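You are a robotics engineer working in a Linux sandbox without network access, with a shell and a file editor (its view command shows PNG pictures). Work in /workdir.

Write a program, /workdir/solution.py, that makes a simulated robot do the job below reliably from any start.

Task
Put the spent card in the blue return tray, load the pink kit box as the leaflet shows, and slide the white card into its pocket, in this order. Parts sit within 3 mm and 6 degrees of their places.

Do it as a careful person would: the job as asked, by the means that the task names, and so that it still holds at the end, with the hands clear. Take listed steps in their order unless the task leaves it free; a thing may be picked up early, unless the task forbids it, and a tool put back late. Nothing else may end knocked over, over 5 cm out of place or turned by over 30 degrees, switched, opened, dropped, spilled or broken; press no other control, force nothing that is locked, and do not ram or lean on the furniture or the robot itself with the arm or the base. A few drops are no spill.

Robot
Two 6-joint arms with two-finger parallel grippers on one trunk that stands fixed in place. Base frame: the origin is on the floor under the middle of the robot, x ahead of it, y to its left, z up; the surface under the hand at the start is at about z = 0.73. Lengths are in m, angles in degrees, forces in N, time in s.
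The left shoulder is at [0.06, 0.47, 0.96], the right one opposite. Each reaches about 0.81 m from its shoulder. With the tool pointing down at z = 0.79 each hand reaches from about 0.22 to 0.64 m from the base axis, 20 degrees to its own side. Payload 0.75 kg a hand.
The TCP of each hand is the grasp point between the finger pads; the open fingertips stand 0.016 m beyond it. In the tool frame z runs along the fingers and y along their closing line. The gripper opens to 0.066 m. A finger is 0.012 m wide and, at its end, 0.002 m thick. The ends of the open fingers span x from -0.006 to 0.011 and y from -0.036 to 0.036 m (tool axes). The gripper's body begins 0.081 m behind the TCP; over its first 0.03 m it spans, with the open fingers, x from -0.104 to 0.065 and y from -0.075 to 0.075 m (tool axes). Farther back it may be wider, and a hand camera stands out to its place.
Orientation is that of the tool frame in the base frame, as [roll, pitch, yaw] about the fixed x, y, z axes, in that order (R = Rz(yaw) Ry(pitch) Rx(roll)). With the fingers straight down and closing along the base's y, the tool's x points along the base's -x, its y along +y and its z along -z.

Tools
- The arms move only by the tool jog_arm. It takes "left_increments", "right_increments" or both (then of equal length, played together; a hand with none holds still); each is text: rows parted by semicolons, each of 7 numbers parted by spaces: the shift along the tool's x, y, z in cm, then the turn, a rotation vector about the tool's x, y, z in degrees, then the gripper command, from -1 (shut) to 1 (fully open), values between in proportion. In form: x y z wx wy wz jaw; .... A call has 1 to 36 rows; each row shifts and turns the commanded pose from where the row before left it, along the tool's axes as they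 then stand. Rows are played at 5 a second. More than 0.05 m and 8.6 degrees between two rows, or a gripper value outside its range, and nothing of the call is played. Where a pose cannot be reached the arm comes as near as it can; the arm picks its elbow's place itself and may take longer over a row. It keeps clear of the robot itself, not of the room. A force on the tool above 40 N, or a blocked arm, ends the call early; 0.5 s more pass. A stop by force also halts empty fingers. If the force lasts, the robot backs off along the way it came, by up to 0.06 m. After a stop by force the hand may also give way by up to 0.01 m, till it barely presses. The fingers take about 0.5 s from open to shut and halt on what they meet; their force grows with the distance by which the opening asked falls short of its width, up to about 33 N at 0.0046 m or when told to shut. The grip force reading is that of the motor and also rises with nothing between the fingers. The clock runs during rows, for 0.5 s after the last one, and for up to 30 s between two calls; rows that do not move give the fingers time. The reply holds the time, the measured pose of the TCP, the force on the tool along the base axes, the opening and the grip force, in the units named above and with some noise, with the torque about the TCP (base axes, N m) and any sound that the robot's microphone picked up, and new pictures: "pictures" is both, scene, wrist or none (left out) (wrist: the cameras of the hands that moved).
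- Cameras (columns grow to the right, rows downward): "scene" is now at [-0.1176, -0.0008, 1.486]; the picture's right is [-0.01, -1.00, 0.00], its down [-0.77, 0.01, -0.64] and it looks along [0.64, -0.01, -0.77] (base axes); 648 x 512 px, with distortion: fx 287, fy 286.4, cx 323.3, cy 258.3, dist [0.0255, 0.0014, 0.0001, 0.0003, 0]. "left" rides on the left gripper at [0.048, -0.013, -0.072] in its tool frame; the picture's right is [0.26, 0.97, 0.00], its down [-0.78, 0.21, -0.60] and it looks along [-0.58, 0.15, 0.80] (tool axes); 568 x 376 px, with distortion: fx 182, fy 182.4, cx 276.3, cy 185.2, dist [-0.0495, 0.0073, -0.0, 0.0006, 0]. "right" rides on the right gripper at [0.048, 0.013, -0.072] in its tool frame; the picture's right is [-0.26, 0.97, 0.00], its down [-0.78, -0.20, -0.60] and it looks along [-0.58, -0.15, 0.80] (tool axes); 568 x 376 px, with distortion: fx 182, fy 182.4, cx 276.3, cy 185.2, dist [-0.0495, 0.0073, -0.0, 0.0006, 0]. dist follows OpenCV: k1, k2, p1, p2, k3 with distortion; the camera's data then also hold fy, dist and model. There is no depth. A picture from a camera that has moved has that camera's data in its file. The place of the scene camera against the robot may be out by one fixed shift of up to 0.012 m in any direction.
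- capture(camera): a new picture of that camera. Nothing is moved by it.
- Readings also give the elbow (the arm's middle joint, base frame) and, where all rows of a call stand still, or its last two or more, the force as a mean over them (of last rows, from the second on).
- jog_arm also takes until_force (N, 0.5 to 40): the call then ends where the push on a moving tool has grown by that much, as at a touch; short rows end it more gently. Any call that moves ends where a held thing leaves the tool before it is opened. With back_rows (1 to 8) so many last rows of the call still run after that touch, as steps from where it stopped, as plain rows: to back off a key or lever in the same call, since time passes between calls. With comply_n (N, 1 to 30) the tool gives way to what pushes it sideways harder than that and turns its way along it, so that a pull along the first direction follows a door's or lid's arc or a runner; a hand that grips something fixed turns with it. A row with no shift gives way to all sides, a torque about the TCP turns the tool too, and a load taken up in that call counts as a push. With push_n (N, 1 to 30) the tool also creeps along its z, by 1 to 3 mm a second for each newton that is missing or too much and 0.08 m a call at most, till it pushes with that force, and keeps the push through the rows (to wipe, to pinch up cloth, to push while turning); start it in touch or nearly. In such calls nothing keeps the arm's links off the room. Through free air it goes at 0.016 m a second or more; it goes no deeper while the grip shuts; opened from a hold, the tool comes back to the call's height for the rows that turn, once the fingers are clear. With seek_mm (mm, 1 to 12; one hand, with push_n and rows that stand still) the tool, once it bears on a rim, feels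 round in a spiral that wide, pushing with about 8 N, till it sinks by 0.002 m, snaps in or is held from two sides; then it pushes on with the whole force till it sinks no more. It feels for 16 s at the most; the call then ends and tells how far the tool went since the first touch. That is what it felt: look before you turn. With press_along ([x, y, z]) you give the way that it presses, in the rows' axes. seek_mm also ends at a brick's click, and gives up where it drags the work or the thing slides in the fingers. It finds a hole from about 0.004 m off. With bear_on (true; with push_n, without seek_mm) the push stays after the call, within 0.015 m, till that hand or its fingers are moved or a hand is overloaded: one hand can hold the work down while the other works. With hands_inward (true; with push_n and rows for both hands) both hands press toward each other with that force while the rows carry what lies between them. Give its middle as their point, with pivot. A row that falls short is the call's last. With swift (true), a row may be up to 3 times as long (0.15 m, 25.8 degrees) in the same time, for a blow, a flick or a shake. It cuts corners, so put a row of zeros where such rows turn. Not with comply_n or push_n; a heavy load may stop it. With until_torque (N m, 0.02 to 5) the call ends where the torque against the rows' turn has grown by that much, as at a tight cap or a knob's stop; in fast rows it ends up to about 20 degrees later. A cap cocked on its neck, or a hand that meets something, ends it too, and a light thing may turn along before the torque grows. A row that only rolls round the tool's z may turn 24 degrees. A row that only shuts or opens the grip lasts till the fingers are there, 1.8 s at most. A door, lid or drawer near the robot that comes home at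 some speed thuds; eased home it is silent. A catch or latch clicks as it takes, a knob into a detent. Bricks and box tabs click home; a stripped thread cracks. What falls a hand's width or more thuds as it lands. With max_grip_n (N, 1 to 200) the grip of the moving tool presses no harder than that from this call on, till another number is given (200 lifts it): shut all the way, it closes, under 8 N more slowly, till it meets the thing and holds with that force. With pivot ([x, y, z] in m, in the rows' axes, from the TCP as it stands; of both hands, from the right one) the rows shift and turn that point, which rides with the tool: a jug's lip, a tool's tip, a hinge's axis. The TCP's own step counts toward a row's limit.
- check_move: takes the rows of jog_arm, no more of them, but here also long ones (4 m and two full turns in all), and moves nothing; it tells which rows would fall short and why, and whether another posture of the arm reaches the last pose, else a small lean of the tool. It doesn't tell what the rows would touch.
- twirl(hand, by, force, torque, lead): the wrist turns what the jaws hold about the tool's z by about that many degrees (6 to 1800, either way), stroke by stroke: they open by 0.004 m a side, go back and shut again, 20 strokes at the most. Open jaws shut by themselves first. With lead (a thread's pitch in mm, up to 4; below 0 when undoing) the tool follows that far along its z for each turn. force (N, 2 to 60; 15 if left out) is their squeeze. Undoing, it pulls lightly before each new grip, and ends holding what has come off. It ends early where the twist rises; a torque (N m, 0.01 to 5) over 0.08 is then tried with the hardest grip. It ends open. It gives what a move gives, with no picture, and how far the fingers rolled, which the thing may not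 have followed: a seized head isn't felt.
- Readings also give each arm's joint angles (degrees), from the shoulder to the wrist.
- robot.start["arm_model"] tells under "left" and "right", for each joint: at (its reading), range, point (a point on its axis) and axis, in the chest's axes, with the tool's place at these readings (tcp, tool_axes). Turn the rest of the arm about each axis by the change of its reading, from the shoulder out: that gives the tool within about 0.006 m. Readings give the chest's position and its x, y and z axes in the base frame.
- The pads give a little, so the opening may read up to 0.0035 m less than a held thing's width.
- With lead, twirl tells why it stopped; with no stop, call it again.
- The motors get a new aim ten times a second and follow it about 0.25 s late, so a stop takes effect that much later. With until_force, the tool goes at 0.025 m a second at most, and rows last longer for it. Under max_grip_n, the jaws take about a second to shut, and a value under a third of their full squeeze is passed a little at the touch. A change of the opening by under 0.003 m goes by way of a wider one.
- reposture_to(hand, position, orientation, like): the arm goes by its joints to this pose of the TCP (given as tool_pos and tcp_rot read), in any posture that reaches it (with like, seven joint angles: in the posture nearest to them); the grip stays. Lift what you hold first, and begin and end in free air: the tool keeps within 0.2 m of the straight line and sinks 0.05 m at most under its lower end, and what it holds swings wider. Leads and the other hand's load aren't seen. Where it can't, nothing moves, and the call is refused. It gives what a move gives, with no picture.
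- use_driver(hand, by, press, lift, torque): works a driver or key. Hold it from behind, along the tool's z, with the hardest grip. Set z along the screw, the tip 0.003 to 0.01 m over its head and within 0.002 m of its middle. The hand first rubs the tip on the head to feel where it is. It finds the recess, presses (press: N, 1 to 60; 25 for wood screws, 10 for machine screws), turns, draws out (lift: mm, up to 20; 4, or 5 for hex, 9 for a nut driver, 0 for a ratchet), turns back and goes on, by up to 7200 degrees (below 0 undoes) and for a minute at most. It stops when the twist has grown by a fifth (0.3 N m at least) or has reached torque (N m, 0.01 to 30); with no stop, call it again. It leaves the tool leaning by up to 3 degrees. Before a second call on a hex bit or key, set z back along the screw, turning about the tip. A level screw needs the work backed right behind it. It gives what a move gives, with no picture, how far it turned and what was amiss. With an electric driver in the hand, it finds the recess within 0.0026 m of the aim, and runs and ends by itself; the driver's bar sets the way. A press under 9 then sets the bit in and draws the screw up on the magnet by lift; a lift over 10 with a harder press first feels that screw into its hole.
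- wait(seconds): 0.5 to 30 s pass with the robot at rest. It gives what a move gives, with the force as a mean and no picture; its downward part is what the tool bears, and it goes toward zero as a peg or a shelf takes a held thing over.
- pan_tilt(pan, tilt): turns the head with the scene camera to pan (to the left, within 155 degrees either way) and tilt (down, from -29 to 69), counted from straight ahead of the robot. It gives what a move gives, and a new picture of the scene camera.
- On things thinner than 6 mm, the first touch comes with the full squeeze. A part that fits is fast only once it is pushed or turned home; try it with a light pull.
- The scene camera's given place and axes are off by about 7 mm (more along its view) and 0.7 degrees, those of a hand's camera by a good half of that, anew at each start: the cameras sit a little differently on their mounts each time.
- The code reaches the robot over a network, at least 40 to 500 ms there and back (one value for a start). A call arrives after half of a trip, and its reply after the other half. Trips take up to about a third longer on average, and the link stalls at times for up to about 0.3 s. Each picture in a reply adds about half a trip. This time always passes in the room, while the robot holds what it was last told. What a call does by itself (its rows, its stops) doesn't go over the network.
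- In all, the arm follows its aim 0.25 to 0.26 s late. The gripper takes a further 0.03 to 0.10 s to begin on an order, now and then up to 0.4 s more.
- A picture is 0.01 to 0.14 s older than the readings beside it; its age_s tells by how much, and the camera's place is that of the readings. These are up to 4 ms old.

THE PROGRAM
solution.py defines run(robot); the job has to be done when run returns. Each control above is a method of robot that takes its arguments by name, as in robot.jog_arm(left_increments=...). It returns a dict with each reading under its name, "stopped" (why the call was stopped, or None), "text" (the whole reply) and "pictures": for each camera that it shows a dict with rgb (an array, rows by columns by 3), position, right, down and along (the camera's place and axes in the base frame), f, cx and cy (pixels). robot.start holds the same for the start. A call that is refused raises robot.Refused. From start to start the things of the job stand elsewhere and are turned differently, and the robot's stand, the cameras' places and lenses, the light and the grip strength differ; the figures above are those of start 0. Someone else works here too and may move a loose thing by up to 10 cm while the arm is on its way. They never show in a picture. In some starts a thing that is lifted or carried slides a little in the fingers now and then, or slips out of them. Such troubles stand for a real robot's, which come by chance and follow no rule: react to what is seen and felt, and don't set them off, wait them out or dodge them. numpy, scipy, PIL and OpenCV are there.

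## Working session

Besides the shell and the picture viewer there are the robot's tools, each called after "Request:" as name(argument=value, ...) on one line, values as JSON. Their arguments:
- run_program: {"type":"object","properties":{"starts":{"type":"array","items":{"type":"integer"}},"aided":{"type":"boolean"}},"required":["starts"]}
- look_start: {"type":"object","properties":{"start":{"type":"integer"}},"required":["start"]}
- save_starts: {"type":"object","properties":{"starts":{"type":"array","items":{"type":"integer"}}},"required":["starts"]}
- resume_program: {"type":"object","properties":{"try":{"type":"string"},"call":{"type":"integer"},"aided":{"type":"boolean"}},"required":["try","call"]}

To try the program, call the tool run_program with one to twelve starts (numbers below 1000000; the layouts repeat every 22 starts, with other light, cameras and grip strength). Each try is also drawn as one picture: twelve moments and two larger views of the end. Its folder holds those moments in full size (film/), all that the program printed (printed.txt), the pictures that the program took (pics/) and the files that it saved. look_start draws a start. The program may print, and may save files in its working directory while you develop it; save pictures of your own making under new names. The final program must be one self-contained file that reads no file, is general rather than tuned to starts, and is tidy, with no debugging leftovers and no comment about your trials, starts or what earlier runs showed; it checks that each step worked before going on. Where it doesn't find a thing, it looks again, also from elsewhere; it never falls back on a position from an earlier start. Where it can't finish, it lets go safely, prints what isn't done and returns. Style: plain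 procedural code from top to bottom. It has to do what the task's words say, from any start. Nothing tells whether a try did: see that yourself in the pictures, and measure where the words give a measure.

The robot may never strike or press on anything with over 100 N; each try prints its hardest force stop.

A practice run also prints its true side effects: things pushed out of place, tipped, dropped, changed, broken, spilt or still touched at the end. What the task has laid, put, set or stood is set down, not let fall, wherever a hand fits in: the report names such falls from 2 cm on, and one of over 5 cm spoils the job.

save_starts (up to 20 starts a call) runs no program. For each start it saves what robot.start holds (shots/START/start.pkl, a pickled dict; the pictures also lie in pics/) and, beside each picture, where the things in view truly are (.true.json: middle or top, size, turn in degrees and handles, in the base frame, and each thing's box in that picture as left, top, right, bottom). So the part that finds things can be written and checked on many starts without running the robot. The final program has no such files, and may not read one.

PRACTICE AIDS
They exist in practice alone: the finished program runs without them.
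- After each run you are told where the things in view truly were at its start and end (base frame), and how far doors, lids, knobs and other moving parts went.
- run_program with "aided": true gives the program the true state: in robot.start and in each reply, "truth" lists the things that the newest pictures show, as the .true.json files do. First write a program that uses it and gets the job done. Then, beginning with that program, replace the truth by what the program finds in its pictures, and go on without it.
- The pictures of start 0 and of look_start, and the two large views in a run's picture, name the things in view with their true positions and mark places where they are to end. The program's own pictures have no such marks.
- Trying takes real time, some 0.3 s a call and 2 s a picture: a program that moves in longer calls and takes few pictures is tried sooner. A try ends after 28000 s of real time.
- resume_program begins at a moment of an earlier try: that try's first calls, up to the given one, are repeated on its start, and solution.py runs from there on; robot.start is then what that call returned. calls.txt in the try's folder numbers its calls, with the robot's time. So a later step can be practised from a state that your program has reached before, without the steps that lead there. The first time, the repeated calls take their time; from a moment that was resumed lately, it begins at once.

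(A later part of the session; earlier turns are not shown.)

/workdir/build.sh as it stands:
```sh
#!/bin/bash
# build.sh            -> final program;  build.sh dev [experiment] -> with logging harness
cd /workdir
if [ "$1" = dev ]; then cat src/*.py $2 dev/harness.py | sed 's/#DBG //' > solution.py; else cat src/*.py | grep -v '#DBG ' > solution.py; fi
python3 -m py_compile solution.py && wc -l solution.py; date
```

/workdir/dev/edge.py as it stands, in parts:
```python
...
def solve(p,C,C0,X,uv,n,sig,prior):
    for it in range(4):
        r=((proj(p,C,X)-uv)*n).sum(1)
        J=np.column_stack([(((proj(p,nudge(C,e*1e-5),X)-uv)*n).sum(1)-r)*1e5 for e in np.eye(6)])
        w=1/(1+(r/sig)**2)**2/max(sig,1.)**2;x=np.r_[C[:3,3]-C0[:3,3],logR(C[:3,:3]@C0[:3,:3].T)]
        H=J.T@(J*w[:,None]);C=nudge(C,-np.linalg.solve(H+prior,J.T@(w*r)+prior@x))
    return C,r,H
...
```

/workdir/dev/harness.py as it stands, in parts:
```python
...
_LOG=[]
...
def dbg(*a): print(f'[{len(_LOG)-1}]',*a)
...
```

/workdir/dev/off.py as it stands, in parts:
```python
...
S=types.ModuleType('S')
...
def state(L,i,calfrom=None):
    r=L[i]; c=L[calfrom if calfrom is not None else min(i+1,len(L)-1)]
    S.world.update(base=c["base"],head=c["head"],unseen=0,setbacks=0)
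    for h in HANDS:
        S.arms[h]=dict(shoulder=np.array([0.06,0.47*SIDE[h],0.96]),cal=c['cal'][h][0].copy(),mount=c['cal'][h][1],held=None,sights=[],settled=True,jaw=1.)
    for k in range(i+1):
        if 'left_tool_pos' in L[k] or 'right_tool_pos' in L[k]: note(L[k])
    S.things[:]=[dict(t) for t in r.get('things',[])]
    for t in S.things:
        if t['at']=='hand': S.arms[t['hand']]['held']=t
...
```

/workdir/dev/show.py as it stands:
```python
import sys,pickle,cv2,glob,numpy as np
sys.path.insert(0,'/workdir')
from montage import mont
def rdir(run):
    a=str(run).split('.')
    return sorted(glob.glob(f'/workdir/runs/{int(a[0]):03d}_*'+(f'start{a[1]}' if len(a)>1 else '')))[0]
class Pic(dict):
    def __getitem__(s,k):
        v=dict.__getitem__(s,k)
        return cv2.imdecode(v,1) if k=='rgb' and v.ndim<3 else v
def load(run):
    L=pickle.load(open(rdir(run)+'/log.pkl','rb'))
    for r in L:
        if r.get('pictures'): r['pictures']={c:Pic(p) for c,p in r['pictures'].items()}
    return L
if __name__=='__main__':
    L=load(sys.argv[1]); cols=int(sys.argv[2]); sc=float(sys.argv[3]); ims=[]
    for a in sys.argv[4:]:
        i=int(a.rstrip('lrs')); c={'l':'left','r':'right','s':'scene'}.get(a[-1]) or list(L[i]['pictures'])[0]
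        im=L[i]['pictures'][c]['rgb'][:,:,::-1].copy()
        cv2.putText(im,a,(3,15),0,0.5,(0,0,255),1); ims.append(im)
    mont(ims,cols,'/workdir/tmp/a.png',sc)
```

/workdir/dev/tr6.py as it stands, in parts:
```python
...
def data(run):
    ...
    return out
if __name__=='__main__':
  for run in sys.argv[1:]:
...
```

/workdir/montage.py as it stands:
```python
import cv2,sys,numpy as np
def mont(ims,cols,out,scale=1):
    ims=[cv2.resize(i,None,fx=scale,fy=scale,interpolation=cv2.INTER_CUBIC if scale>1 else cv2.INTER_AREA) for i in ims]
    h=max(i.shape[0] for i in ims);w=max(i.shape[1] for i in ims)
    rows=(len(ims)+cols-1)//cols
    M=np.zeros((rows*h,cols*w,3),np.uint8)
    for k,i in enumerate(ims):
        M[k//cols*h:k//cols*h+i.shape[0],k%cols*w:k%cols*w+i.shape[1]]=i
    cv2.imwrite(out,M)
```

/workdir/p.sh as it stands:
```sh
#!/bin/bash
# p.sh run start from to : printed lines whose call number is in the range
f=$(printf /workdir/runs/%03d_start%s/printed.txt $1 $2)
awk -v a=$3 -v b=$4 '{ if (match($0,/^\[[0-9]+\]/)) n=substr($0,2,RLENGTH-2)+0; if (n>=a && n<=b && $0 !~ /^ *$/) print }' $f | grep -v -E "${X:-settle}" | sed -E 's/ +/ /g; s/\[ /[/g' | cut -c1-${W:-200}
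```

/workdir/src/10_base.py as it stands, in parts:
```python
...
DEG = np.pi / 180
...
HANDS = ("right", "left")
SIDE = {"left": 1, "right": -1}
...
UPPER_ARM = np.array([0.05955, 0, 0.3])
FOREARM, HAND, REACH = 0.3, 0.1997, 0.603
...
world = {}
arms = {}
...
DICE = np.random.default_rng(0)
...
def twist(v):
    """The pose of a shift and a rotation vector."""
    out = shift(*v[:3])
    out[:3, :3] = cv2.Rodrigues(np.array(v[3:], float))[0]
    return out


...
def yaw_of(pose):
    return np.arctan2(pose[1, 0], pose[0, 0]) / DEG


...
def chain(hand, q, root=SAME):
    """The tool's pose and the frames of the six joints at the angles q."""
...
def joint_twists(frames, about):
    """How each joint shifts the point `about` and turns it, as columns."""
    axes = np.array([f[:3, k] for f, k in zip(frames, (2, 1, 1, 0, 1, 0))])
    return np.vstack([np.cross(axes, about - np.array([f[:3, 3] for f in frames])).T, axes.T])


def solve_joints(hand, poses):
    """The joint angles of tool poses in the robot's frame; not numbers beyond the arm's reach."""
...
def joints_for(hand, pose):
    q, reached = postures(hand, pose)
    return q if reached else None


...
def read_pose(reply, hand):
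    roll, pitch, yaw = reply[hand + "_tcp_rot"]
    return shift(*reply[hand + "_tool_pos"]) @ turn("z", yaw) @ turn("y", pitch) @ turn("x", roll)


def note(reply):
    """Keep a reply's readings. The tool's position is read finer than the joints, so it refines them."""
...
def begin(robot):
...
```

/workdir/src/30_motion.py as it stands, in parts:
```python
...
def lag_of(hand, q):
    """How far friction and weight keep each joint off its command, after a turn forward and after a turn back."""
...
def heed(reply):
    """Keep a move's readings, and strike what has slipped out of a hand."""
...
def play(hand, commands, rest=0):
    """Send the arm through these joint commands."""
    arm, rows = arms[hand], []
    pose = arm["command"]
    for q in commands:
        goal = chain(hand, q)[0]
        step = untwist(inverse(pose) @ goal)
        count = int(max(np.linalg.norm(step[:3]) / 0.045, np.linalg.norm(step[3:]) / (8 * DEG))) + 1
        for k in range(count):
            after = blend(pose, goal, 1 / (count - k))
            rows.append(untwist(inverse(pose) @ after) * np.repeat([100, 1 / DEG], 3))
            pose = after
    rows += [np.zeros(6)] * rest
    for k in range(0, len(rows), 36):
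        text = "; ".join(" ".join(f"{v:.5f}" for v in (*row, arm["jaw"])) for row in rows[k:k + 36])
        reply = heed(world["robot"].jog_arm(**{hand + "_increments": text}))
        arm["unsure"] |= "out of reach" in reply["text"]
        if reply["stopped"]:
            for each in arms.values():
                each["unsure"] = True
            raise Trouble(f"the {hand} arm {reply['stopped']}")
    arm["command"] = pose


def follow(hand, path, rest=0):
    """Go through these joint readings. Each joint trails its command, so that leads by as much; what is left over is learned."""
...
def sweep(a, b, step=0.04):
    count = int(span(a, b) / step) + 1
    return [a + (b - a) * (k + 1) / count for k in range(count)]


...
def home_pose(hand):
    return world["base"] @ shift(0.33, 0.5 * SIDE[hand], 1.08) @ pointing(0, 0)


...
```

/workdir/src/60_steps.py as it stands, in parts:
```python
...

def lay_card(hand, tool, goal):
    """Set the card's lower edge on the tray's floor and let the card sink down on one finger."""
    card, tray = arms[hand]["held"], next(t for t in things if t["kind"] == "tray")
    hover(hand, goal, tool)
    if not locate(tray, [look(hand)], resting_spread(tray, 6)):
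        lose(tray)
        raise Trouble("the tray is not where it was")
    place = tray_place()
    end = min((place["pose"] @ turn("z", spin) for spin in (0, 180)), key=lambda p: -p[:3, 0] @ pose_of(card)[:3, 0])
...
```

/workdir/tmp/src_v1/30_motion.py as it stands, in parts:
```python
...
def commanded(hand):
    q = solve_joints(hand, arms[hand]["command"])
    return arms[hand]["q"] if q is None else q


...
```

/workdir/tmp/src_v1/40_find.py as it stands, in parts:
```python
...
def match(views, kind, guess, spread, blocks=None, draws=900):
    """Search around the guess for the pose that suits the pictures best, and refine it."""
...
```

```bash
cd /workdir && cat > sb.sh <<'EOF'
#!/bin/bash
# sb.sh run [start] : setbacks of each start of a run
for d in $(printf /workdir/runs/%03d_start$2* $1); do for f in $d/printed.txt; do echo "== $(basename $(dirname $f))"
awk '{ if (match($0,/^\[[0-9]+\]/)) n=substr($0,2,RLENGTH-2)+0; if ($0 ~ /SNAG/) s++; if ($0 ~ /^Setback|^Not in|^The job|Error|^cpu/) { m=$0; sub(/^Setback: /,"",m); sub(/; the commanded.*/,"",m); sub(/\(the readings.*/,"",m); printf "%s%s %s | ", n, (s?" (" s " snags)":""), substr(m,1,110); s=0 } } END {print ""}' $f; done; done
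EOF
chmod +x sb.sh; ./sb.sh 18
```

```text
== 018_start44
300 (3 snags) the stopper is not seated. | 371 (4 snags) the right arm stopped in row 12 (right hand): the arm was blocked (hand on something outside) | 445 (6 snags) the stopper does not go in. | 517 (6 snags) the stopper does not go in. | 610 (6 snags) the stopper does not go in. | 613 the stopper does not show in the right hand. | 706 (6 snags) the stopper does not go in. | 806 (4 snags) the right arm does not reach. | 819 Not in place: stopper, stopper, bump stop, bump stop, divider, divider, white card. | 819 cpu 99.109818054 wall 2744.9571652412415 calls 823 pics 232 | 
== 018_start45
297 (6 snags) the stopper does not go in. | 356 (6 snags) the stopper does not go in. | 695 (10 snags) the white card does not go in. | 795 (6 snags) the white card does not go in. | 894 (6 snags) the white card does not go in. | 994 (6 snags) the white card does not go in. | 1095 (6 snags) the white card does not go in. | 1197 (6 snags) the white card does not go in. | 1291 (6 snags) the white card does not go in. | 1295 Not in place: white card. | 1295 cpu 171.77183155199998 wall 3408.2546417713165 calls 1302 pics 534 | 
== 018_start47
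241 the stopper is not seated. | 306 the stopper slid to the edge of the fingers. | 530 (1 snags) The job is done. | 530 cpu 96.75420529 wall 1615.0238049030304 calls 533 pics 231 | 
== 018_start49
71 the spent card does not show in the right hand. | 74 the spent card does not show in the right hand. | 74 the spent card is lost. | 74 the spent card is lost. | 74 the spent card is lost. | 74 the spent card is lost. | 74 the spent card is lost. | 74 the spent card is lost. | 74 Not in place: spent card, pin, pin, pin, stopper, stopper, stopper, bump stop, bump stop, divider, divider, wh | 74 cpu 20.119367596 wall 236.67992973327637 calls 76 pics 37 | 
== 018_start50
157 (1 snags) the right arm stopped in row 1 (right hand): the held thing left the tool | 288 (6 snags) the stopper does not go in. | 330 the stopper is not where it was. | 373 the right arm stopped in row 14 (right hand): the held thing left the tool | 442 a stopper is nowhere to be seen. | 512 a stopper is nowhere to be seen. | 582 a stopper is nowhere to be seen. | 652 a stopper is nowhere to be seen. | 722 a stopper is nowhere to be seen. | 788 a stopper is nowhere to be seen. | 792 Not in place: stopper, bump stop, bump stop, divider, divider, white card. | 792 cpu 3411.807484033 wall 6158.773348808289 calls 794 pics 345 | 
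== 018_start53
270 the stopper does not show in the right hand. | 272 the stopper does not show in the right hand. | 318 (6 snags) the stopper does not go in. | 373 (6 snags) the stopper does not go in. | 444 (3 snags) the right arm stopped in row 8 (right hand): the held thing left the tool | 502 the bump stop slid to the edge of the fingers. | 526 the bump stop slid to the edge of the fingers. | 540 the right hand missed the bump stop. | 563 the bump stop slid to the edge of the fingers. | 614 the bump stop is not where it was. | 853 (3 snags) The job is done. | 853 cpu 267.978739274 wall 2467.6756553649902 calls 856 pics 331 | 
== 018_start57
386 the divider is not seated. | 397 the right arm finds no clear way. | 400 the right arm finds no clear way. | 403 the right arm finds no clear way. | 406 the right arm finds no clear way. | 409 the right arm finds no clear way. | 412 the right arm finds no clear way. | 439 Not in place: divider, divider, white card. | 439 cpu 77.287807148 wall 1209.9499402046204 calls 444 pics 194 | 
== 018_start60
505 The job is done. | 505 cpu 85.02033141499999 wall 1371.2754833698273 calls 508 pics 209 | 
== 018_start62
259 (1 snags) the right arm stopped in row 4 (right hand): the held thing left the tool | 301 the stopper is not where it was. | 420 (6 snags) the stopper does not go in. | 618 (3 snags) the divider is not seated. | 629 the left arm finds no clear way. | 632 the left arm finds no clear way. | 635 the left arm finds no clear way. | 638 the left arm finds no clear way. | 641 the left arm finds no clear way. | 644 the left arm finds no clear way. | 667 Not in place: divider, white card. | 667 cpu 169.13866795700002 wall 2130.179948091507 calls 671 pics 264 | 
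== 018_start63
165 (6 snags) the pin does not go in. | 170 the left arm does not reach. | 219 (6 snags) the pin does not go in. | 224 the left arm does not reach. | 282 (6 snags) the pin does not go in. | 331 (6 snags) the pin does not go in. | 501 (4 snags) the right arm does not reach. | 629 the right arm does not reach. | 702 the right arm does not reach. | 773 Not in place: stopper, stopper, stopper, bump stop, bump stop, divider, divider, white card. | 773 cpu 109.859988617 wall 1919.5657930374146 calls 777 pics 265 | 
```

```bash
cd /workdir && W=175 ./p.sh 18 45 236 300 | cut -c1-175
```

```text
[240] locate stopper (-156.9 -317.9 28.1 | yaw 35.6 lean 1.7) moved [1.76 -3.86 0.47 1.11 -0.95 -0.31] 74 0.54 0.60 ('nobox', 0) w 22.6
[240] PLAN stopper (-156.9 -317.9 28.1 | yaw 35.6 lean 1.7) -1.6 right carry [-1.82 5.36 22.18] (-5.0 -5.6 127.5 | yaw -129.2 lean 147.3) -> goal (0.0 0.0 97.0 | yaw 0.0 lean 
[243] locate stopper (-3.9 -2.0 134.2 | yaw 120.1 lean 0.6) moved [0.01 1.74 0.63 0.35 -0.42 -0.16] 72 0.60 0.61 (150, 0.84) w 22.6
[244] stage 0 [0.27 -0.79 1.82] [-5.4, -5.5, -0.9] el 41 lag [-0.76 -0. 0.65 0.76]
[245] locate stopper (0.6 -0.3 118.4 | yaw 120.0 lean 0.2) moved [0.21 -0.33 0.02 -0.33 -0.22 0.04] 73 0.60 0.56 (126, 0.86) w 22.6
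[246] stage 1 [-0.52 -1.54 -2. ] [2.0, 3.1, 1.4] el 42 lag [-0.95 -0.03 1. 1. ]
[247] locate stopper (-0.9 -2.1 110.4 | yaw 119.8 lean 0.9) moved [-0.18 0.71 -0.06 0.74 0.11 -0.23] 72 0.65 0.57 (117, 0.85) w 22.6
[253] stage 2 [1.52 2.42 9.06] [0.5, 1.1, 17.0] el 44 lag [-1.03 -0.45 1. 1. ]
[254] locate stopper (0.3 1.0 105.5 | yaw 119.8 lean 0.6) moved [-0.37 1.25 0.35 0.54 0.32 0. ] 72 0.65 0.60 (110, 0.85) w 22.6
[254] SNAG 0.00952199934404871
[255] stage 1 [-2.19 -1.45 -4.72] [-1.4, -0.1, -5.6] el 44 lag [-1.05 -0.64 1. 1. ]
[256] locate stopper (-2.6 -1.4 107.9 | yaw 119.9 lean 0.5) moved [0.22 0.23 0.05 0.15 -0.23 0.13] 72 0.74 0.63 (112, 0.85) w 22.6
[262] stage 2 [0.88 2.09 9.52] [-7.5, -7.1, 15.6] el 44 lag [-1.01 -0.68 1. 1. ]
[263] locate stopper (0.7 2.0 105.6 | yaw 120.0 lean 1.0) moved [0.06 0.08 0.07 -0.1 0.04 0.27] 73 0.60 0.62 (106, 0.84) w 22.6
[263] SNAG 0.009647696727007465
[264] stage 1 [-1.27 0.48 -6.09] [-11.5, -9.7, -1.4] el 42 lag [-0.54 -0.63 0.96 0.92]
[265] locate stopper (-0.8 -0.4 106.7 | yaw 119.9 lean 0.7) moved [-0.17 0.99 0.29 0.3 -0.02 -0.02] 74 0.61 0.60 (108, 0.84) w 22.6
[271] stage 2 [1.79 3.21 10.77] [-1.1, -2.9, 9.5] el 43 lag [-0.59 -0.18 1. 1. ]
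[272] locate stopper (5.6 4.7 106.3 | yaw 120.1 lean 2.7) moved [0.22 -2.9 -0.62 -1.46 0.03 -0.1 ] 72 0.64 0.53 (109, 0.84) w 22.6
[272] SNAG 0.010257899722614622
[273] stage 1 [0.82 -0.76 0.29] [-0.4, -1.2, -5.1] el 41 lag [-0.59 -0.14 0.94 0.88]
[274] locate stopper (-1.2 -1.3 112.7 | yaw 119.8 lean 0.6) moved [-0.22 0.42 -0.04 0.44 0.17 -0.05] 73 0.68 0.57 (123, 0.87) w 22.6
[277] stage 2 [2.55 1.63 9.15] [-3.1, -4.7, 11.8] el 43 lag [-0.58 -0.1 0.89 0.85]
[278] locate stopper (0.3 0.8 105.4 | yaw 120.2 lean 0.5) moved [-0.28 0.94 0.22 0.35 0.29 0.18] 72 0.68 0.62 (110, 0.86) w 22.6
[278] SNAG 0.009368460325130307
[279] stage 1 [0.62 -0.96 -0.44] [-12.1, -11.8, -2.4] el 41 lag [-0.59 -0.1 0.91 0.9 ]
[280] locate stopper (1.1 1.1 111.9 | yaw 119.7 lean 0.4) moved [0.31 -0.91 -0.17 -0.43 -0.18 -0.1 ] 72 0.60 0.57 (119, 0.86) w 22.6
[286] stage 2 [3.11 1.99 9.65] [11.3, 11.6, 9.1] el 42 lag [0.16 0.13 1. 0.92]
[287] locate stopper (4.1 4.5 105.7 | yaw 119.8 lean 4.6) moved [0.43 -1.54 -0.04 -2.93 -1.12 -0.26] 73 0.66 0.56 (110, 0.84) w 22.6
[287] SNAG 0.009672605779778229
[289] stage 1 [0.45 -1.56 -0.77] [-11.6, -11.9, -2.1] el 34 lag [-0.76 0.02 1. 1. ]
[290] locate stopper (0.3 -3.3 112.2 | yaw 120.4 lean 0.5) moved [-0.14 0.2 0.09 0.08 0.13 0.4 ] 73 0.59 0.55 (120, 0.86) w 22.6
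[296] stage 2 [2.66 1.46 9.83] [-5.5, -7.1, 7.5] el 36 lag [-1.04 -0.58 1. 1. ]
[297] locate stopper (-0.2 -2.8 106.9 | yaw 119.6 lean 1.8) moved [-0.92 3.73 1.06 2.92 0.66 -0.45] 73 0.62 0.59 (113, 0.88) w 22.6
[297] SNAG 0.010875296089859612
Setback: the stopper does not go in.
[298] SETBACK 541.3
[298] truth [([-226, -327, 0], 42.0, 0), ([71, 2, 97], -90.0, 0), ([1, 2, 106], -132.0, 2)]
[300] locate stopper (-4.7 -4.4 110.1 | yaw 119.8 lean 1.6) moved [-1.02 3.41 1.07 0.62 0.27 -0.26] 73 0.63 0.59 (111, 0.85) w 22.6
[300] PLAN stopper (-4.7 -4.4 110.1 | yaw 119.8 lean 1.6) -3.3 right carry [0.11 -2.27 19.53] (0.5 -0.2 128.8 | yaw -128.2 lean 146.2) -> goal (0.0 0.0 101.0 | yaw 0.0 lean 0.
```

```bash
cd /workdir && export OPENBLAS_NUM_THREADS=1 && python3 dev/tr6.py 18.45 18.60 18.63 | grep -E " [lr] [12] "; grep -h "reset" runs/018_start45/printed.txt | head; python3 - <<'EOF'
import sys; sys.path.insert(0,'/workdir/dev')
from tr6 import *
D=data('18.45')
for x in D:
    if x['h']=='right' and (x['i']<30 or 230<x['i']<262): print(x['i'],(x['q']/DEG).round(0),np.sign(x['dq']).astype(int)*(abs(x['dq'])>.1*DEG),(x['tr']/DEG).round(1))
EOF
```

```text
18.45 r 1  | +1 n 33 at.5  0.18 per.1  0.14 sd 0.18 | -1 n 32 at.5  2.75 per.1  0.57 sd 0.22
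18.45 r 2  | +1 n 39 at.5  0.19 per.1  0.04 sd 0.33 | -1 n 20 at.5  1.18 per.1  0.18 sd 0.37
18.45 l 1  | +1 n 22 at.5  0.29 per.1  0.04 sd 0.16 | -1 n 15 at.5  2.45 per.1  0.53 sd 0.18
18.45 l 2  | +1 n 18 at.5  0.18 per.1  0.06 sd 0.22 | -1 n 15 at.5  1.07 per.1 -0.00 sd 0.42
18.60 r 1  | +1 n 30 at.5  0.38 per.1  0.23 sd 0.23 | -1 n 26 at.5  3.09 per.1  0.64 sd 0.35
18.60 r 2  | +1 n 32 at.5 -0.35 per.1  0.06 sd 0.42 | -1 n 20 at.5  0.20 per.1 -0.30 sd 0.78
18.60 l 1  | +1 n 28 at.5  0.35 per.1  0.17 sd 0.23 | -1 n 17 at.5  2.51 per.1  0.43 sd 0.18
18.60 l 2  | +1 n 18 at.5  0.30 per.1  0.25 sd 0.27 | -1 n 26 at.5  0.71 per.1  0.03 sd 0.30
18.63 r 1  | +1 n 55 at.5  0.34 per.1  0.10 sd 0.16 | -1 n 35 at.5  2.74 per.1  0.59 sd 0.18
18.63 r 2  | +1 n 44 at.5 -0.17 per.1 -0.04 sd 0.23 | -1 n 25 at.5  0.72 per.1  0.18 sd 0.36
18.63 l 1  | +1 n 15 at.5  0.51 per.1  0.15 sd 0.16 | -1 n  9 at.5  3.35 per.1  0.76 sd 0.32
18.63 l 2  | +1 n 11 at.5 -0.48 per.1 -0.06 sd 0.59 | -1 n 12 at.5  0.87 per.1 -2.55 sd 0.87
[3]   reset right False
[5]   reset left False
4 [ -6. -17. 104.  -0.  92.  -6.] [-1 -1  1 -1 -1 -1] [ 0.4  1.3  0.4  0.  -0.1  0.2]
8 [ 50.  40.  38.   0. 103.  -0.] [ 1  1 -1  1  1  1] [-0.2  0.6  0.8  0.1 -0.4 -0.4]
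10 [ 47.  41.  38.   5. 114. -54.] [-1  1  1  1  1 -1] [ 0.1  0.5  0.9 -0.3 -0.4 -0. ]
12 [ 52.  34.  52.  20.  77. -21.] [ 1 -1  1  1 -1  1] [-0.1  2.3  1.3 -0.  -0.5 -0.4]
14 [ 50.  38.  48. -11.  75.  17.] [-1  1 -1 -1 -1  1] [ 0.3 -0.3  2.3  0.1 -1.  -0. ]
16 [46. 38. 55.  5. 47. -5.] [-1  0  1  1 -1 -1] [ 0.1  3.3 -0.5 -0.1  0.5  0.1]
18 [43. 27. 63.  4. 85. 51.] [-1 -1  1 -1  1  1] [ 0.3  2.6  0.3 -0.1 -0.6 -0.1]
20 [-11. -19. 106.   5.  93. -14.] [-1 -1  1  1  1 -1] [ 0.8  1.4  0.1 -0.4 -0.4  0.9]
232 [ 50.  23. 122. -43.  45. 121.] [ 1 -1  1 -1  1  1] [-0.1  0.1  0.1  0.1 -0.3 -0.2]
234 [ 50.  23. 124. -46.  43. 123.] [-1  1  1 -1 -1  1] [-0.   0.2 -0.2  0.4 -0.1 -0.3]
236 [ 49.  28. 123. -51.  40. 128.] [-1  1 -1 -1 -1  1] [-0.1  0.3  0.7 -0.2 -0.1  0. ]
237 [ 49.  28. 123. -51.  40. 128.] [ 1  0 -1  1  0 -1] [-0.1  2.3  0.6 -0.3 -0.1  0.5]
239 [ 49.  24. 124. -47.  42. 123.] [-1 -1  1  1  1 -1] [-0.2  2.2  0.2 -0.  -0.6  0. ]
241 [46. 54. 41.  6. 53. -8.] [-1  1 -1  1  1 -1] [-0.1  0.1  2.2  0.  -0.3 -0.1]
244 [46. 56. 41.  6. 52. -8.] [ 0  1 -1 -1 -1  1] [-0.1  0.3  1.1  0.   0.4 -0.3]
246 [46. 56. 42.  6. 51. -8.] [ 0  1  1  0 -1  0] [-0.1  0.   1.3  0.  -0.2 -0.4]
248 [46. 55. 43.  6. 50. -8.] [ 0 -1  1  0 -1  0] [-0.1  2.9  1.1 -0.1  0.1  0.2]
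249 [46. 55. 42.  6. 50. -9.] [ 0  1 -1  0 -1 -1] [-0.2 -0.   1.6 -0.1 -0.  -0.1]
250 [46. 55. 42.  6. 50. -9.] [0 0 0 1 0 0] [-0.2  0.   1.6 -0.  -0.  -0.5]
251 [46. 55. 42.  6. 50. -9.] [0 0 0 0 0 0] [-0.2  0.1  1.6  0.2  0.  -0.7]
252 [46. 56. 42.  5. 48. -8.] [ 1  1  1 -1 -1  1] [-0.1 -0.3 -0.2 -0.2  1.  -0.1]
253 [46. 55. 44.  6. 47. -8.] [ 0 -1  1  1 -1 -1] [ 0.1 -1.1  0.6 -0.3 -0.3  0.3]
255 [46. 55. 44.  6. 48. -8.] [ 0 -1  0  1  1 -1] [ 0.   2.8  2.7 -0.2 -1.   0.1]
257 [46. 55. 43.  5. 48. -8.] [ 0  1 -1 -1  1  0] [ 0.1  0.   2.1 -0.2 -0.8  0.1]
258 [46. 56. 43.  5. 48. -8.] [ 0  1 -1  0  1  0] [ 0.   0.3  1.6 -0.4 -0.6  0.1]
259 [46. 55. 43.  6. 48. -8.] [ 0 -1  1  1  0 -1] [-0.   2.8  2.   0.2 -0.6 -0.2]
260 [46. 55. 43.  6. 48. -8.] [ 0  0  0 -1  0  0] [-0.3  2.8  2.   0.5 -0.7 -0.8]
261 [47. 56. 44.  5. 46. -7.] [ 1  1  1 -1 -1  1] [-0.1 -0.8  0.8 -0.   0.  -0.1]
```

```bash
cd /workdir && cat > dev/e11.py <<'EOF'

def step_to(hand, q):
    arm, robot = arms[hand], world["robot"]
    way = q - arm["q"]
    c = q - np.where(way > 0, *lag_of(hand, q))
    arm["command"] = pose = chain(hand, c)[0]
    angles = [np.arctan2(pose[2, 1], pose[2, 2]) / DEG, np.arcsin(-pose[2, 0]) / DEG, yaw_of(pose)]
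    like = c / DEG
    like[[0, 3, 5]] *= -SIDE[hand]
    t0 = next(r['t'] for r in reversed(_LOG) if r.get('t') is not None)
    reply = heed(robot.reposture_to(hand=hand, position=pose[:3, 3].tolist(), orientation=np.array(angles).tolist(), like=np.insert(like, 2, 0).tolist()))
    dbg('el %.0f' % (q[2] / DEG), 'move', way / DEG, 'miss', (arm["q"] - q) / DEG, 'dt %.1f' % (reply['t'] - t0), 'wall %.1f' % _LOG[-1]['wall'], reply['stopped'] or '')

def run(robot):
    begin(robot)
    for hand in HANDS:
        follow(hand, sweep(arms[hand]["q"], joints_for(hand, home_pose(hand))), rest=1)
    hand = "right"
    for centre in ((0, 8, 105, 0, 60, 0), (0, 45, 42, 0, 70, 0), (0, 52, 26, 0, 70, 0)):
        c = np.array(centre) * DEG
        follow(hand, sweep(arms[hand]["q"], c), rest=2)
        arms[hand]["lag"] *= 0
        for k in range(12):
            step_to(hand, c + DICE.normal(size=6) * DEG * np.array([1, 1, 2, 2, 2, 2]) * (1, 0.5, 1.5)[k % 3])
    print(_LOG[-1]['text'][-400:])
EOF
./build.sh dev dev/e11.py
```

```text
1954 solution.py
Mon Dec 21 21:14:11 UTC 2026
```

Request:
run_program(starts=[45], aided=true)

```text
start 45: the program ran to its end; ended at 55 s after 45 calls; force stops 0; side effects: none; picture: runs/019_start45/film.png
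truly, at the start (base frame, m): spent card middle [0.368, 0.05, 0.907], turned -90.0 degrees; blue return tray top [0.656, -0.356, 0.733], turned -68.0 degrees; divider middle [0.588, 0.488, 0.786], turned -105.0 degrees; divider middle [0.575, 0.44, 0.786], turned -105.0 degrees; flanged pin middle [0.428, -0.252, 0.759], turned -105.0 degrees; flanged pin middle [0.501, -0.46, 0.755], turned -17.0 degrees; flanged pin middle [0.265, -0.214, 0.755], turned -135.0 degrees; hex stopper middle [0.294, -0.277, 0.747], turned 42.0 degrees; hex stopper middle [0.407, -0.482, 0.747], turned 119.0 degrees; hex stopper middle [0.361, -0.265, 0.751], turned 126.0 degrees; bump stop middle [0.302, -0.119, 0.753], turned -41.0 degrees; bump stop middle [0.29, -0.41, 0.753], turned -39.0 degrees; order card middle [0.562, 0.391, 0.775], turned -15.0 degrees; kit box middle [0.514, 0.05, 0.844], turned -90.0 degrees; picking tray middle [0.42, -0.315, 0.735], turned -90.0 degrees
truly, at the end (base frame, m): spent card middle [0.368, 0.05, 0.907], turned -90.0 degrees; blue return tray top [0.656, -0.356, 0.733], turned -68.0 degrees; divider middle [0.588, 0.488, 0.786], turned -105.0 degrees; divider middle [0.575, 0.44, 0.786], turned -105.0 degrees; flanged pin middle [0.428, -0.252, 0.759], turned -105.0 degrees; flanged pin middle [0.501, -0.46, 0.755], turned -17.0 degrees; flanged pin middle [0.265, -0.214, 0.755], turned -135.0 degrees; hex stopper middle [0.294, -0.277, 0.747], turned 42.0 degrees; hex stopper middle [0.407, -0.482, 0.747], turned 119.0 degrees; hex stopper middle [0.361, -0.265, 0.751], turned 126.0 degrees; bump stop middle [0.302, -0.119, 0.753], turned -41.0 degrees; bump stop middle [0.29, -0.41, 0.753], turned -39.0 degrees; order card middle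 [0.562, 0.391, 0.775], turned -15.0 degrees; return tray middle [0.656, -0.356, 0.752], turned -68.0 degrees; picking tray middle [0.42, -0.315, 0.735], turned -90.0 degrees; slotted stand middle [0.575, 0.44, 0.745], turned -105.0 degrees
```

```bash
cd /workdir && ./p.sh 19 45 0 99 | cut -c1-150
```

```text
[3] reset right False
[5] reset left False
[8] el 106 move [0.06 -0.44 1.41 0.12 -0.75 0.72] miss [-0.06 0.15 -0.07 0.12 -0.03 -0.42] dt 0.9 wall 1.3 
[9] el 104 move [0.59 0.46 -1.91 -1.59 0.48 -0.26] miss [-0.09 -0.32 0.6 0.15 -0.46 -0.04] dt 0.9 wall 1.3 
[10] el 101 move [-4.05 -0.48 -3.64 -1.08 -0.55 -0.95] miss [0.08 0.09 0.28 0.09 0.11 -0.15] dt 0.9 wall 1.3 
[11] el 105 move [3.82 1.28 3.2 4.84 0.19 1.8 ] miss [-0.1 -0.16 -0.11 -0.13 -0.14 -0.2 ] dt 1.0 wall 2.3 
[12] el 104 move [0.14 -0.84 -0.38 -3.53 1.01 -0.28] miss [-0.02 0.13 0.3 0.43 -0.16 -0.22] dt 0.9 wall 1.4 
[13] el 105 move [-1.94 -0.49 -0.03 2.11 1.27 1.07] miss [0.04 -0.1 -0.05 0.09 -0.35 -0.37] dt 0.9 wall 1.4 
[14] el 107 move [0.82 0.28 2.09 1.28 -2.81 2.33] miss [-0.06 -0.03 -0.19 0.01 0.18 -0.23] dt 0.9 wall 1.6 
[15] el 105 move [1.39 0.55 -1.11 -3.31 3.79 -0.84] miss [-0.1 -0.2 0.51 0.1 -0.57 0.04] dt 0.9 wall 1.3 
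[16] el 106 move [2.12 1.78 0.3 -3.41 -0.9 -0.03] miss [-0.22 -0.15 0. 0.32 -0.11 -0.27] dt 1.0 wall 1.1 
[17] el 106 move [-3.77 -1.42 -0.22 4.7 -2.24 -3.02] miss [0.13 0.12 0.16 -0.18 0.28 0.12] dt 0.9 wall 2.4 
[18] el 107 move [0.94 -1.1 0.72 -1.71 2.42 0.94] miss [-0.19 0.1 0.04 0.29 -0.35 -0.34] dt 0.9 wall 1.5 
[19] el 107 move [2.78 2.47 0.12 -6.41 0.18 2.65] miss [-0.08 -0.16 0.03 0.11 0.05 0.15] dt 1.0 wall 1.2 
[21] el 46 move [0.88 -0.59 3.56 -2.55 -1.32 1.77] miss [-0.05 0.31 -0.47 0.06 0.1 -0.17] dt 1.0 wall 2.2 
[22] el 42 move [-0.93 1.31 -2.98 1.95 0.85 -2.79] miss [0.09 -0.33 0.39 -0.16 -0.24 0.39] dt 0.9 wall 1.2 
[23] el 44 move [-2.03 0.28 1.17 4.68 -1.65 5.77] miss [0.09 -0.12 -0.23 -0.09 0.16 -0.07] dt 0.9 wall 1.2 
[24] el 41 move [1.54 0.74 -2.38 -5.26 2.6 -2.94] miss [-0.1 -0.23 0.28 0.37 -0.1 0.04] dt 1.0 wall 1.2 
[25] el 41 move [0.47 -1.63 -0.76 -0.3 0.1 -1.11] miss [-0.07 -0.19 0.64 0.01 -0.11 -0.09] dt 0.9 wall 1.1 
[26] el 45 move [-0.26 -1.13 3.32 -2.45 -2.53 0.96] miss [0.15 0.05 -0.02 -0.06 0.01 0.14] dt 1.0 wall 1.3 
[27] el 41 move [-2.16 1.95 -3.76 4.12 1.97 -1.6 ] miss [0.03 -0.6 0.83 -0.02 -0.47 0.2 ] dt 0.9 wall 2.7 
[28] el 43 move [2.57 -0.17 1.75 0.53 1.47 0.56] miss [0.06 0. 0.02 -0.22 -0.31 -0.06] dt 0.9 wall 1.4 
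[29] el 42 move [0.77 1.64 -1.22 -4.78 -0.94 -3.41] miss [-0.1 -0.38 0.45 0.37 -0.12 0.11] dt 0.9 wall 1.2 
[30] el 41 move [-2.5 -0.63 -1.81 1.85 -1.56 2.74] miss [0.07 -0.05 0.56 -0.23 -0.09 0.06] dt 0.9 wall 1.2 
[31] el 42 move [1.54 0.46 0.56 3.33 3.58 0.55] miss [-0.02 -0.34 0.02 -0.16 -0.21 -0.05] dt 1.0 wall 1.1 
[32] el 43 move [-3.7 1.52 1.01 0.38 -0.08 0.05] miss [0.16 -0.19 -0.21 0.03 0.06 0.05] dt 0.9 wall 1.4 
[34] el 22 move [0.36 0.95 -6.01 -0.11 -0.82 1.96] miss [-0.01 -0.03 0.22 0.02 0.32 -0.26] dt 1.0 wall 1.3 
[35] el 25 move [-0.46 0.43 2.73 -0.31 1.27 -3.39] miss [0.07 -0.55 1.54 0.02 -1.09 0.19] dt 0.9 wall 1.4 
[36] el 22 move [0.53 0.35 -4.25 -6.7 2.64 0.41] miss [-0.16 -0.14 1.35 0.49 -0.76 -0.21] dt 1.0 wall 1.4 
[37] el 30 move [-0.82 0.06 5.84 6.6 -0.61 -1.87] miss [0.06 -0.38 0.65 -0.19 -0.58 0.27] dt 1.0 wall 1.2 
[38] el 27 move [1.3 1.08 -3.22 0.34 1.32 3.07] miss [-0.13 0.16 -0.57 0.25 0.56 -0.37] dt 0.9 wall 2.3 
[39] el 22 move [0.22 -0.85 -4.92 2.79 -7.28 -0.72] miss [-0.03 0.69 -0.91 0.01 0.89 0.02] dt 1.0 wall 1.3 
[40] el 27 move [-1.1 -1.5 6.55 -3.5 4.04 1.74] miss [0.02 -0.27 0.15 0.2 -0.36 -0.04] dt 1.0 wall 1.4 
[41] el 26 move [-0.05 2.01 -1.02 -0.28 -0.71 -2.31] miss [0.05 -0.3 -0.35 -0.12 0.25 0.31] dt 0.9 wall 1.3 
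[42] el 25 move [1.82 -0.47 -0.85 5.53 -2.15 -0.76] miss [0.01 0.66 -1.97 -0.22 1.02 0.16] dt 1.0 wall 1.6 
[43] el 25 move [-2.11 -0. 1.5 -5.94 -0.39 3.06] miss [-0.03 -0.8 0.83 0.43 -0.48 -0.36] dt 0.9 wall 1.6 
[44] el 26 move [0.91 -0.02 0.66 -0.49 3.22 0.28] miss [0.03 -0.22 -0.07 -0.2 0.04 -0.08] dt 0.9 wall 2.2 
[45] el 24 move [-0.23 3.92 -2.46 3.23 -0.15 0.4 ] miss [0.1 -0.25 0.25 -0.14 0.06 -0.2 ] dt 1.0 wall 1.2 
12, 0.9686]
right_tcp_rot: [177.2, 31.4, 177.8]
right_contact_force: [-13.0, 0.1, -2.0]
right_moment: [-0.05, 0.2, 0.01]
right_grip_width: 0.0661
right_finger_force: 0.0
right_joint angles: [0.3, 55.2, 0.0, 23.9, 1.6, 69.5, 1.5]
right_elbow: [0.3407, -0.4684, 1.0832]
chest position: [-0.0002, -0.0, 0.9601]
chest axes: [[1.0, 0.0, 0.0], [0.0, 1.0, 0.0], [0.0, 0.0, 1.0]]
head pan, tilt: [-1.8, 55.0]
cpu 0.154853342 wall 85.56659698486328 calls 46 pics 5
```

```bash
cd /workdir && export OPENBLAS_NUM_THREADS=1 && cat > dev/ikfit.py <<'EOF'
import sys; sys.path.insert(0,'/workdir/dev')
from off import *
def calls(run,h,upto=99999):
    L=load(run); state(L,0,5); cmd=read_pose(L[0],h); out=[]; epoch=0
    for i,r in enumerate(L[:upto]):
        if r['call']=='reposture_to' and r['args']['hand']==h:
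            a=r['args']; cmd=read_pose({h+'_tool_pos':a['position'],h+'_tcp_rot':a['orientation']},h); epoch+=1
        if 'left_tool_pos' in r: note(r)
        if r['call']!='jog_arm' or h+'_increments' not in r['args']: continue
        P=[cmd]
        for row in r['args'][h+'_increments'].split(';'):
            v=np.array(row.split(),float); cmd=cmd@twist(v[:6]*np.repeat([.01,DEG],3)); P.append(cmd)
        P=np.array(P); Q=solve_joints(h,P); J=[]
        for p,q in zip(P,Q):
            J.append(joint_twists(chain(h,q)[1],p[:3,3]) if np.isfinite(q).all() else None)
        held=[t['kind'] for t in r['things'] if t['at']=='hand' and t['hand']==h]
        free=not r['stopped'] and 'descend' not in r['tag'] and 'grip' not in r['tag'] and 'lay_card' not in r['tag'] and all(j is not None for j in J)
        out.append(dict(i=i,Q=Q,J=J,P=P[-1],q=S.arms[h]['q'].copy(),held=bool(held and 'card' not in held[0]),free=free,epoch=epoch,tag=r['tag']))
    return out
def simulate(C,lam,w,tp,tr,first=True,sub=1,most=60):
    """linearised IK about the exact solution"""
    aim=C[0]['Q'][0].copy(); W=np.array([1,1,1,w,w,w]); out=[]; pos=np.zeros(6); half=np.array([.1,1.2,.45,.12,.17,.12])*DEG; qq=aim.copy()
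    for c in C:
        for k in range(1,len(c['Q'])):
            if c['J'][k] is None or c['J'][k-1] is None: continue
            J=c['J'][k]
            for s in range(sub):
                q=c['Q'][k-1]+(c['Q'][k]-c['Q'][k-1])*(s+1)/sub
                Jw=J*W[:,None]; K=Jw.T@np.linalg.solve(Jw@Jw.T+lam**2*np.eye(6),Jw) if s==0 else K
                for it in range(most):
                    e=J@(q-aim)
                    if (it or first) and e[:3]@e[:3]<tp*tp and e[3:]@e[3:]<tr*tr: break
                    aim=aim+K@(q-aim)
            qq=np.clip(qq,aim-half,aim+half)
        out.append((aim.copy(),(qq-aim)/half))
    return out
def score(C,sim,verbose=False):
    A=[];y=[];E=sorted({c['epoch'] for c in C}); el=[]
    for c,(aim,s) in zip(C,sim):
        if not c['free'] or np.abs(s).min()<.95 and 0: continue
        q=c['q']; reach=UPPER_ARM[0]*np.cos(q[1])+UPPER_ARM[2]*np.sin(q[1])+FOREARM*np.sin(q[1]+q[2])
        p=c['P'][:3,3]; Ad=np.eye(6); Ad[:3,3:]=np.cross(np.eye(3),p).T
        g=np.zeros((6,6*len(E))); k=E.index(c['epoch']); g[:,6*k:6*k+6]=np.linalg.solve(c['J'][-1],Ad)
        sh=np.zeros((6,5)); sh[1,:3]=reach,reach*s[1],c['held']; sh[2,3:]=np.sin(q[1]+q[2]),np.sin(q[1]+q[2])*s[2]
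        A.append(np.hstack([g,np.diag(s),np.eye(6),sh])); y.append((q-aim)/DEG); el.append(q[2]/DEG)
    A=np.array(A); y=np.array(y); el=np.array(el); w=np.ones(y.shape)
    for _ in range(3):
        x=np.linalg.lstsq((A*w[...,None]).reshape(-1,A.shape[2]),(y*w).ravel(),rcond=1e-6)[0]; r=y-A@x; w=1/np.sqrt(1+(r/.3)**2)
    if verbose: print('G',x[:6]*DEG*np.repeat([1e3,1/DEG],3),'half',x[-17:-11],'off',x[-11:-5],'sh',x[-5:])
    return np.abs(r[el<55]).mean(0),np.abs(r[el>=55]).mean(0)
if __name__=='__main__':
    Cs=[calls('17.28','right',108),calls('18.45','right',420),calls('18.60','right')]
    def ev(*a,v=False):
        R=np.array([score(C,simulate(C,*a),v) for C in Cs]).mean(0); print(a,R[0],R[1],'%.3f'%R.mean(),flush=True)
    ev(1e-4,1,1e-6,1e-6,v=True)
    for lam in (.02,.05,.1):
        for w in (.3,1):
            for tp,tr in ((.0005,.005),(.001,.01),(.002,.02)): ev(lam,w,tp,tr)
EOF
timeout 550 python3 dev/ikfit.py
```

```text
G [ 25.4  -11.74  -4.09  -0.53  -1.64   0.3 ] half [0.09 0.53 2.16 0.12 0.17 0.1 ] off [-0.34  1.51 -1.47  0.65 -0.23 -0.18] sh [ 3.39  1.08  0.    2.29 -1.95]
G [ 0.21 -0.75  0.18 -0.03 -0.02 -0.03] half [ 0.14 -0.03  0.06  0.09  0.21  0.18] off [-0.04 -0.12 -0.45  0.02 -0.27 -0.13] sh [ 3.47  2.76 -0.02  1.32  0.5 ]
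G [ 0.7  -0.19  0.15 -0.09  0.05 -0.01] half [0.15 0.13 0.44 0.1  0.19 0.08] off [-0.03  0.08 -0.04 -0.04 -0.01 -0.03] sh [2.12 2.35 0.45 0.69 0.  ]
(0.0001, 1, 1e-06, 1e-06) [0.06 0.36 0.6  0.19 0.35 0.22] [0.12 0.16 0.22 0.16 0.2  0.2 ] 0.237
(0.02, 0.3, 0.0005, 0.005) [0.06 0.35 0.6  0.19 0.35 0.21] [0.12 0.16 0.22 0.15 0.2  0.2 ] 0.235
(0.02, 0.3, 0.001, 0.01) [0.06 0.36 0.62 0.19 0.36 0.21] [0.12 0.16 0.22 0.16 0.2  0.2 ] 0.238
(0.02, 0.3, 0.002, 0.02) [0.06 0.36 0.58 0.19 0.35 0.2 ] [0.12 0.16 0.23 0.16 0.21 0.2 ] 0.235
(0.02, 1, 0.0005, 0.005) [0.06 0.35 0.59 0.19 0.35 0.21] [0.12 0.16 0.22 0.16 0.2  0.2 ] 0.235
(0.02, 1, 0.001, 0.01) [0.06 0.36 0.59 0.19 0.34 0.22] [0.12 0.16 0.22 0.16 0.2  0.2 ] 0.235
(0.02, 1, 0.002, 0.02) [0.06 0.36 0.57 0.2  0.34 0.21] [0.12 0.16 0.23 0.16 0.21 0.2 ] 0.234
(0.05, 0.3, 0.0005, 0.005) [0.06 0.34 0.62 0.2  0.37 0.22] [0.12 0.16 0.23 0.16 0.21 0.21] 0.242
(0.05, 0.3, 0.001, 0.01) [0.07 0.36 0.64 0.2  0.38 0.22] [0.12 0.16 0.24 0.16 0.22 0.22] 0.249
(0.05, 0.3, 0.002, 0.02) [0.07 0.4  0.77 0.19 0.48 0.22] [0.12 0.17 0.26 0.16 0.24 0.21] 0.275
(0.05, 1, 0.0005, 0.005) [0.06 0.34 0.61 0.19 0.36 0.22] [0.12 0.16 0.23 0.16 0.21 0.2 ] 0.238
(0.05, 1, 0.001, 0.01) [0.06 0.34 0.6  0.19 0.36 0.21] [0.12 0.16 0.23 0.16 0.21 0.2 ] 0.238
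(0.05, 1, 0.002, 0.02) [0.06 0.39 0.69 0.19 0.4  0.21] [0.12 0.17 0.24 0.16 0.22 0.2 ] 0.255
(0.1, 0.3, 0.0005, 0.005) [0.07 0.34 0.64 0.22 0.4  0.24] [0.12 0.16 0.23 0.16 0.22 0.2 ] 0.249
(0.1, 0.3, 0.001, 0.01) [0.07 0.39 0.77 0.21 0.48 0.24] [0.13 0.18 0.26 0.17 0.25 0.22] 0.282
(0.1, 0.3, 0.002, 0.02) [0.08 0.46 0.98 0.23 0.64 0.29] [0.14 0.21 0.31 0.22 0.3  0.27] 0.343
(0.1, 1, 0.0005, 0.005) [0.06 0.34 0.63 0.2  0.38 0.22] [0.12 0.16 0.23 0.16 0.21 0.2 ] 0.242
(0.1, 1, 0.001, 0.01) [0.06 0.35 0.71 0.2  0.43 0.23] [0.12 0.17 0.24 0.16 0.22 0.2 ] 0.256
(0.1, 1, 0.002, 0.02) [0.06 0.42 0.87 0.19 0.51 0.23] [0.13 0.19 0.26 0.17 0.24 0.21] 0.291
```

```bash
cd /workdir; ls; wc -l src/*; cat build.sh; ls runs 2>/dev/null | tail -30
```

```text
__pycache__
build.sh
dev
montage.py
p.sh
pics
pr.sh
runs
sb.sh
shots
solution.py
src
start0
tmp
  242 src/10_base.py
  363 src/20_edges.py
  403 src/30_motion.py
  118 src/40_find.py
  185 src/50_grasps.py
  259 src/55_survey.py
  219 src/60_steps.py
   94 src/70_run.py
 1883 total
#!/bin/bash
# build.sh            -> final program;  build.sh dev [experiment] -> with logging harness
cd /workdir
if [ "$1" = dev ]; then cat src/*.py $2 dev/harness.py | sed 's/#DBG //' > solution.py; else cat src/*.py | grep -v '#DBG ' > solution.py; fi
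python3 -m py_compile solution.py && wc -l solution.py; date
012_start19
012_start5
012_start9
013_start0
013_start13
013_start3
013_start4
013_start6
013_start8
014_start1
014_start4
014_start5
014_start6
015_start28
015_start38
015_start40
015_start41
016_start28
017_start28
018_start44
018_start45
018_start47
018_start49
018_start50
018_start53
018_start57
018_start60
018_start62
018_start63
019_start45
```

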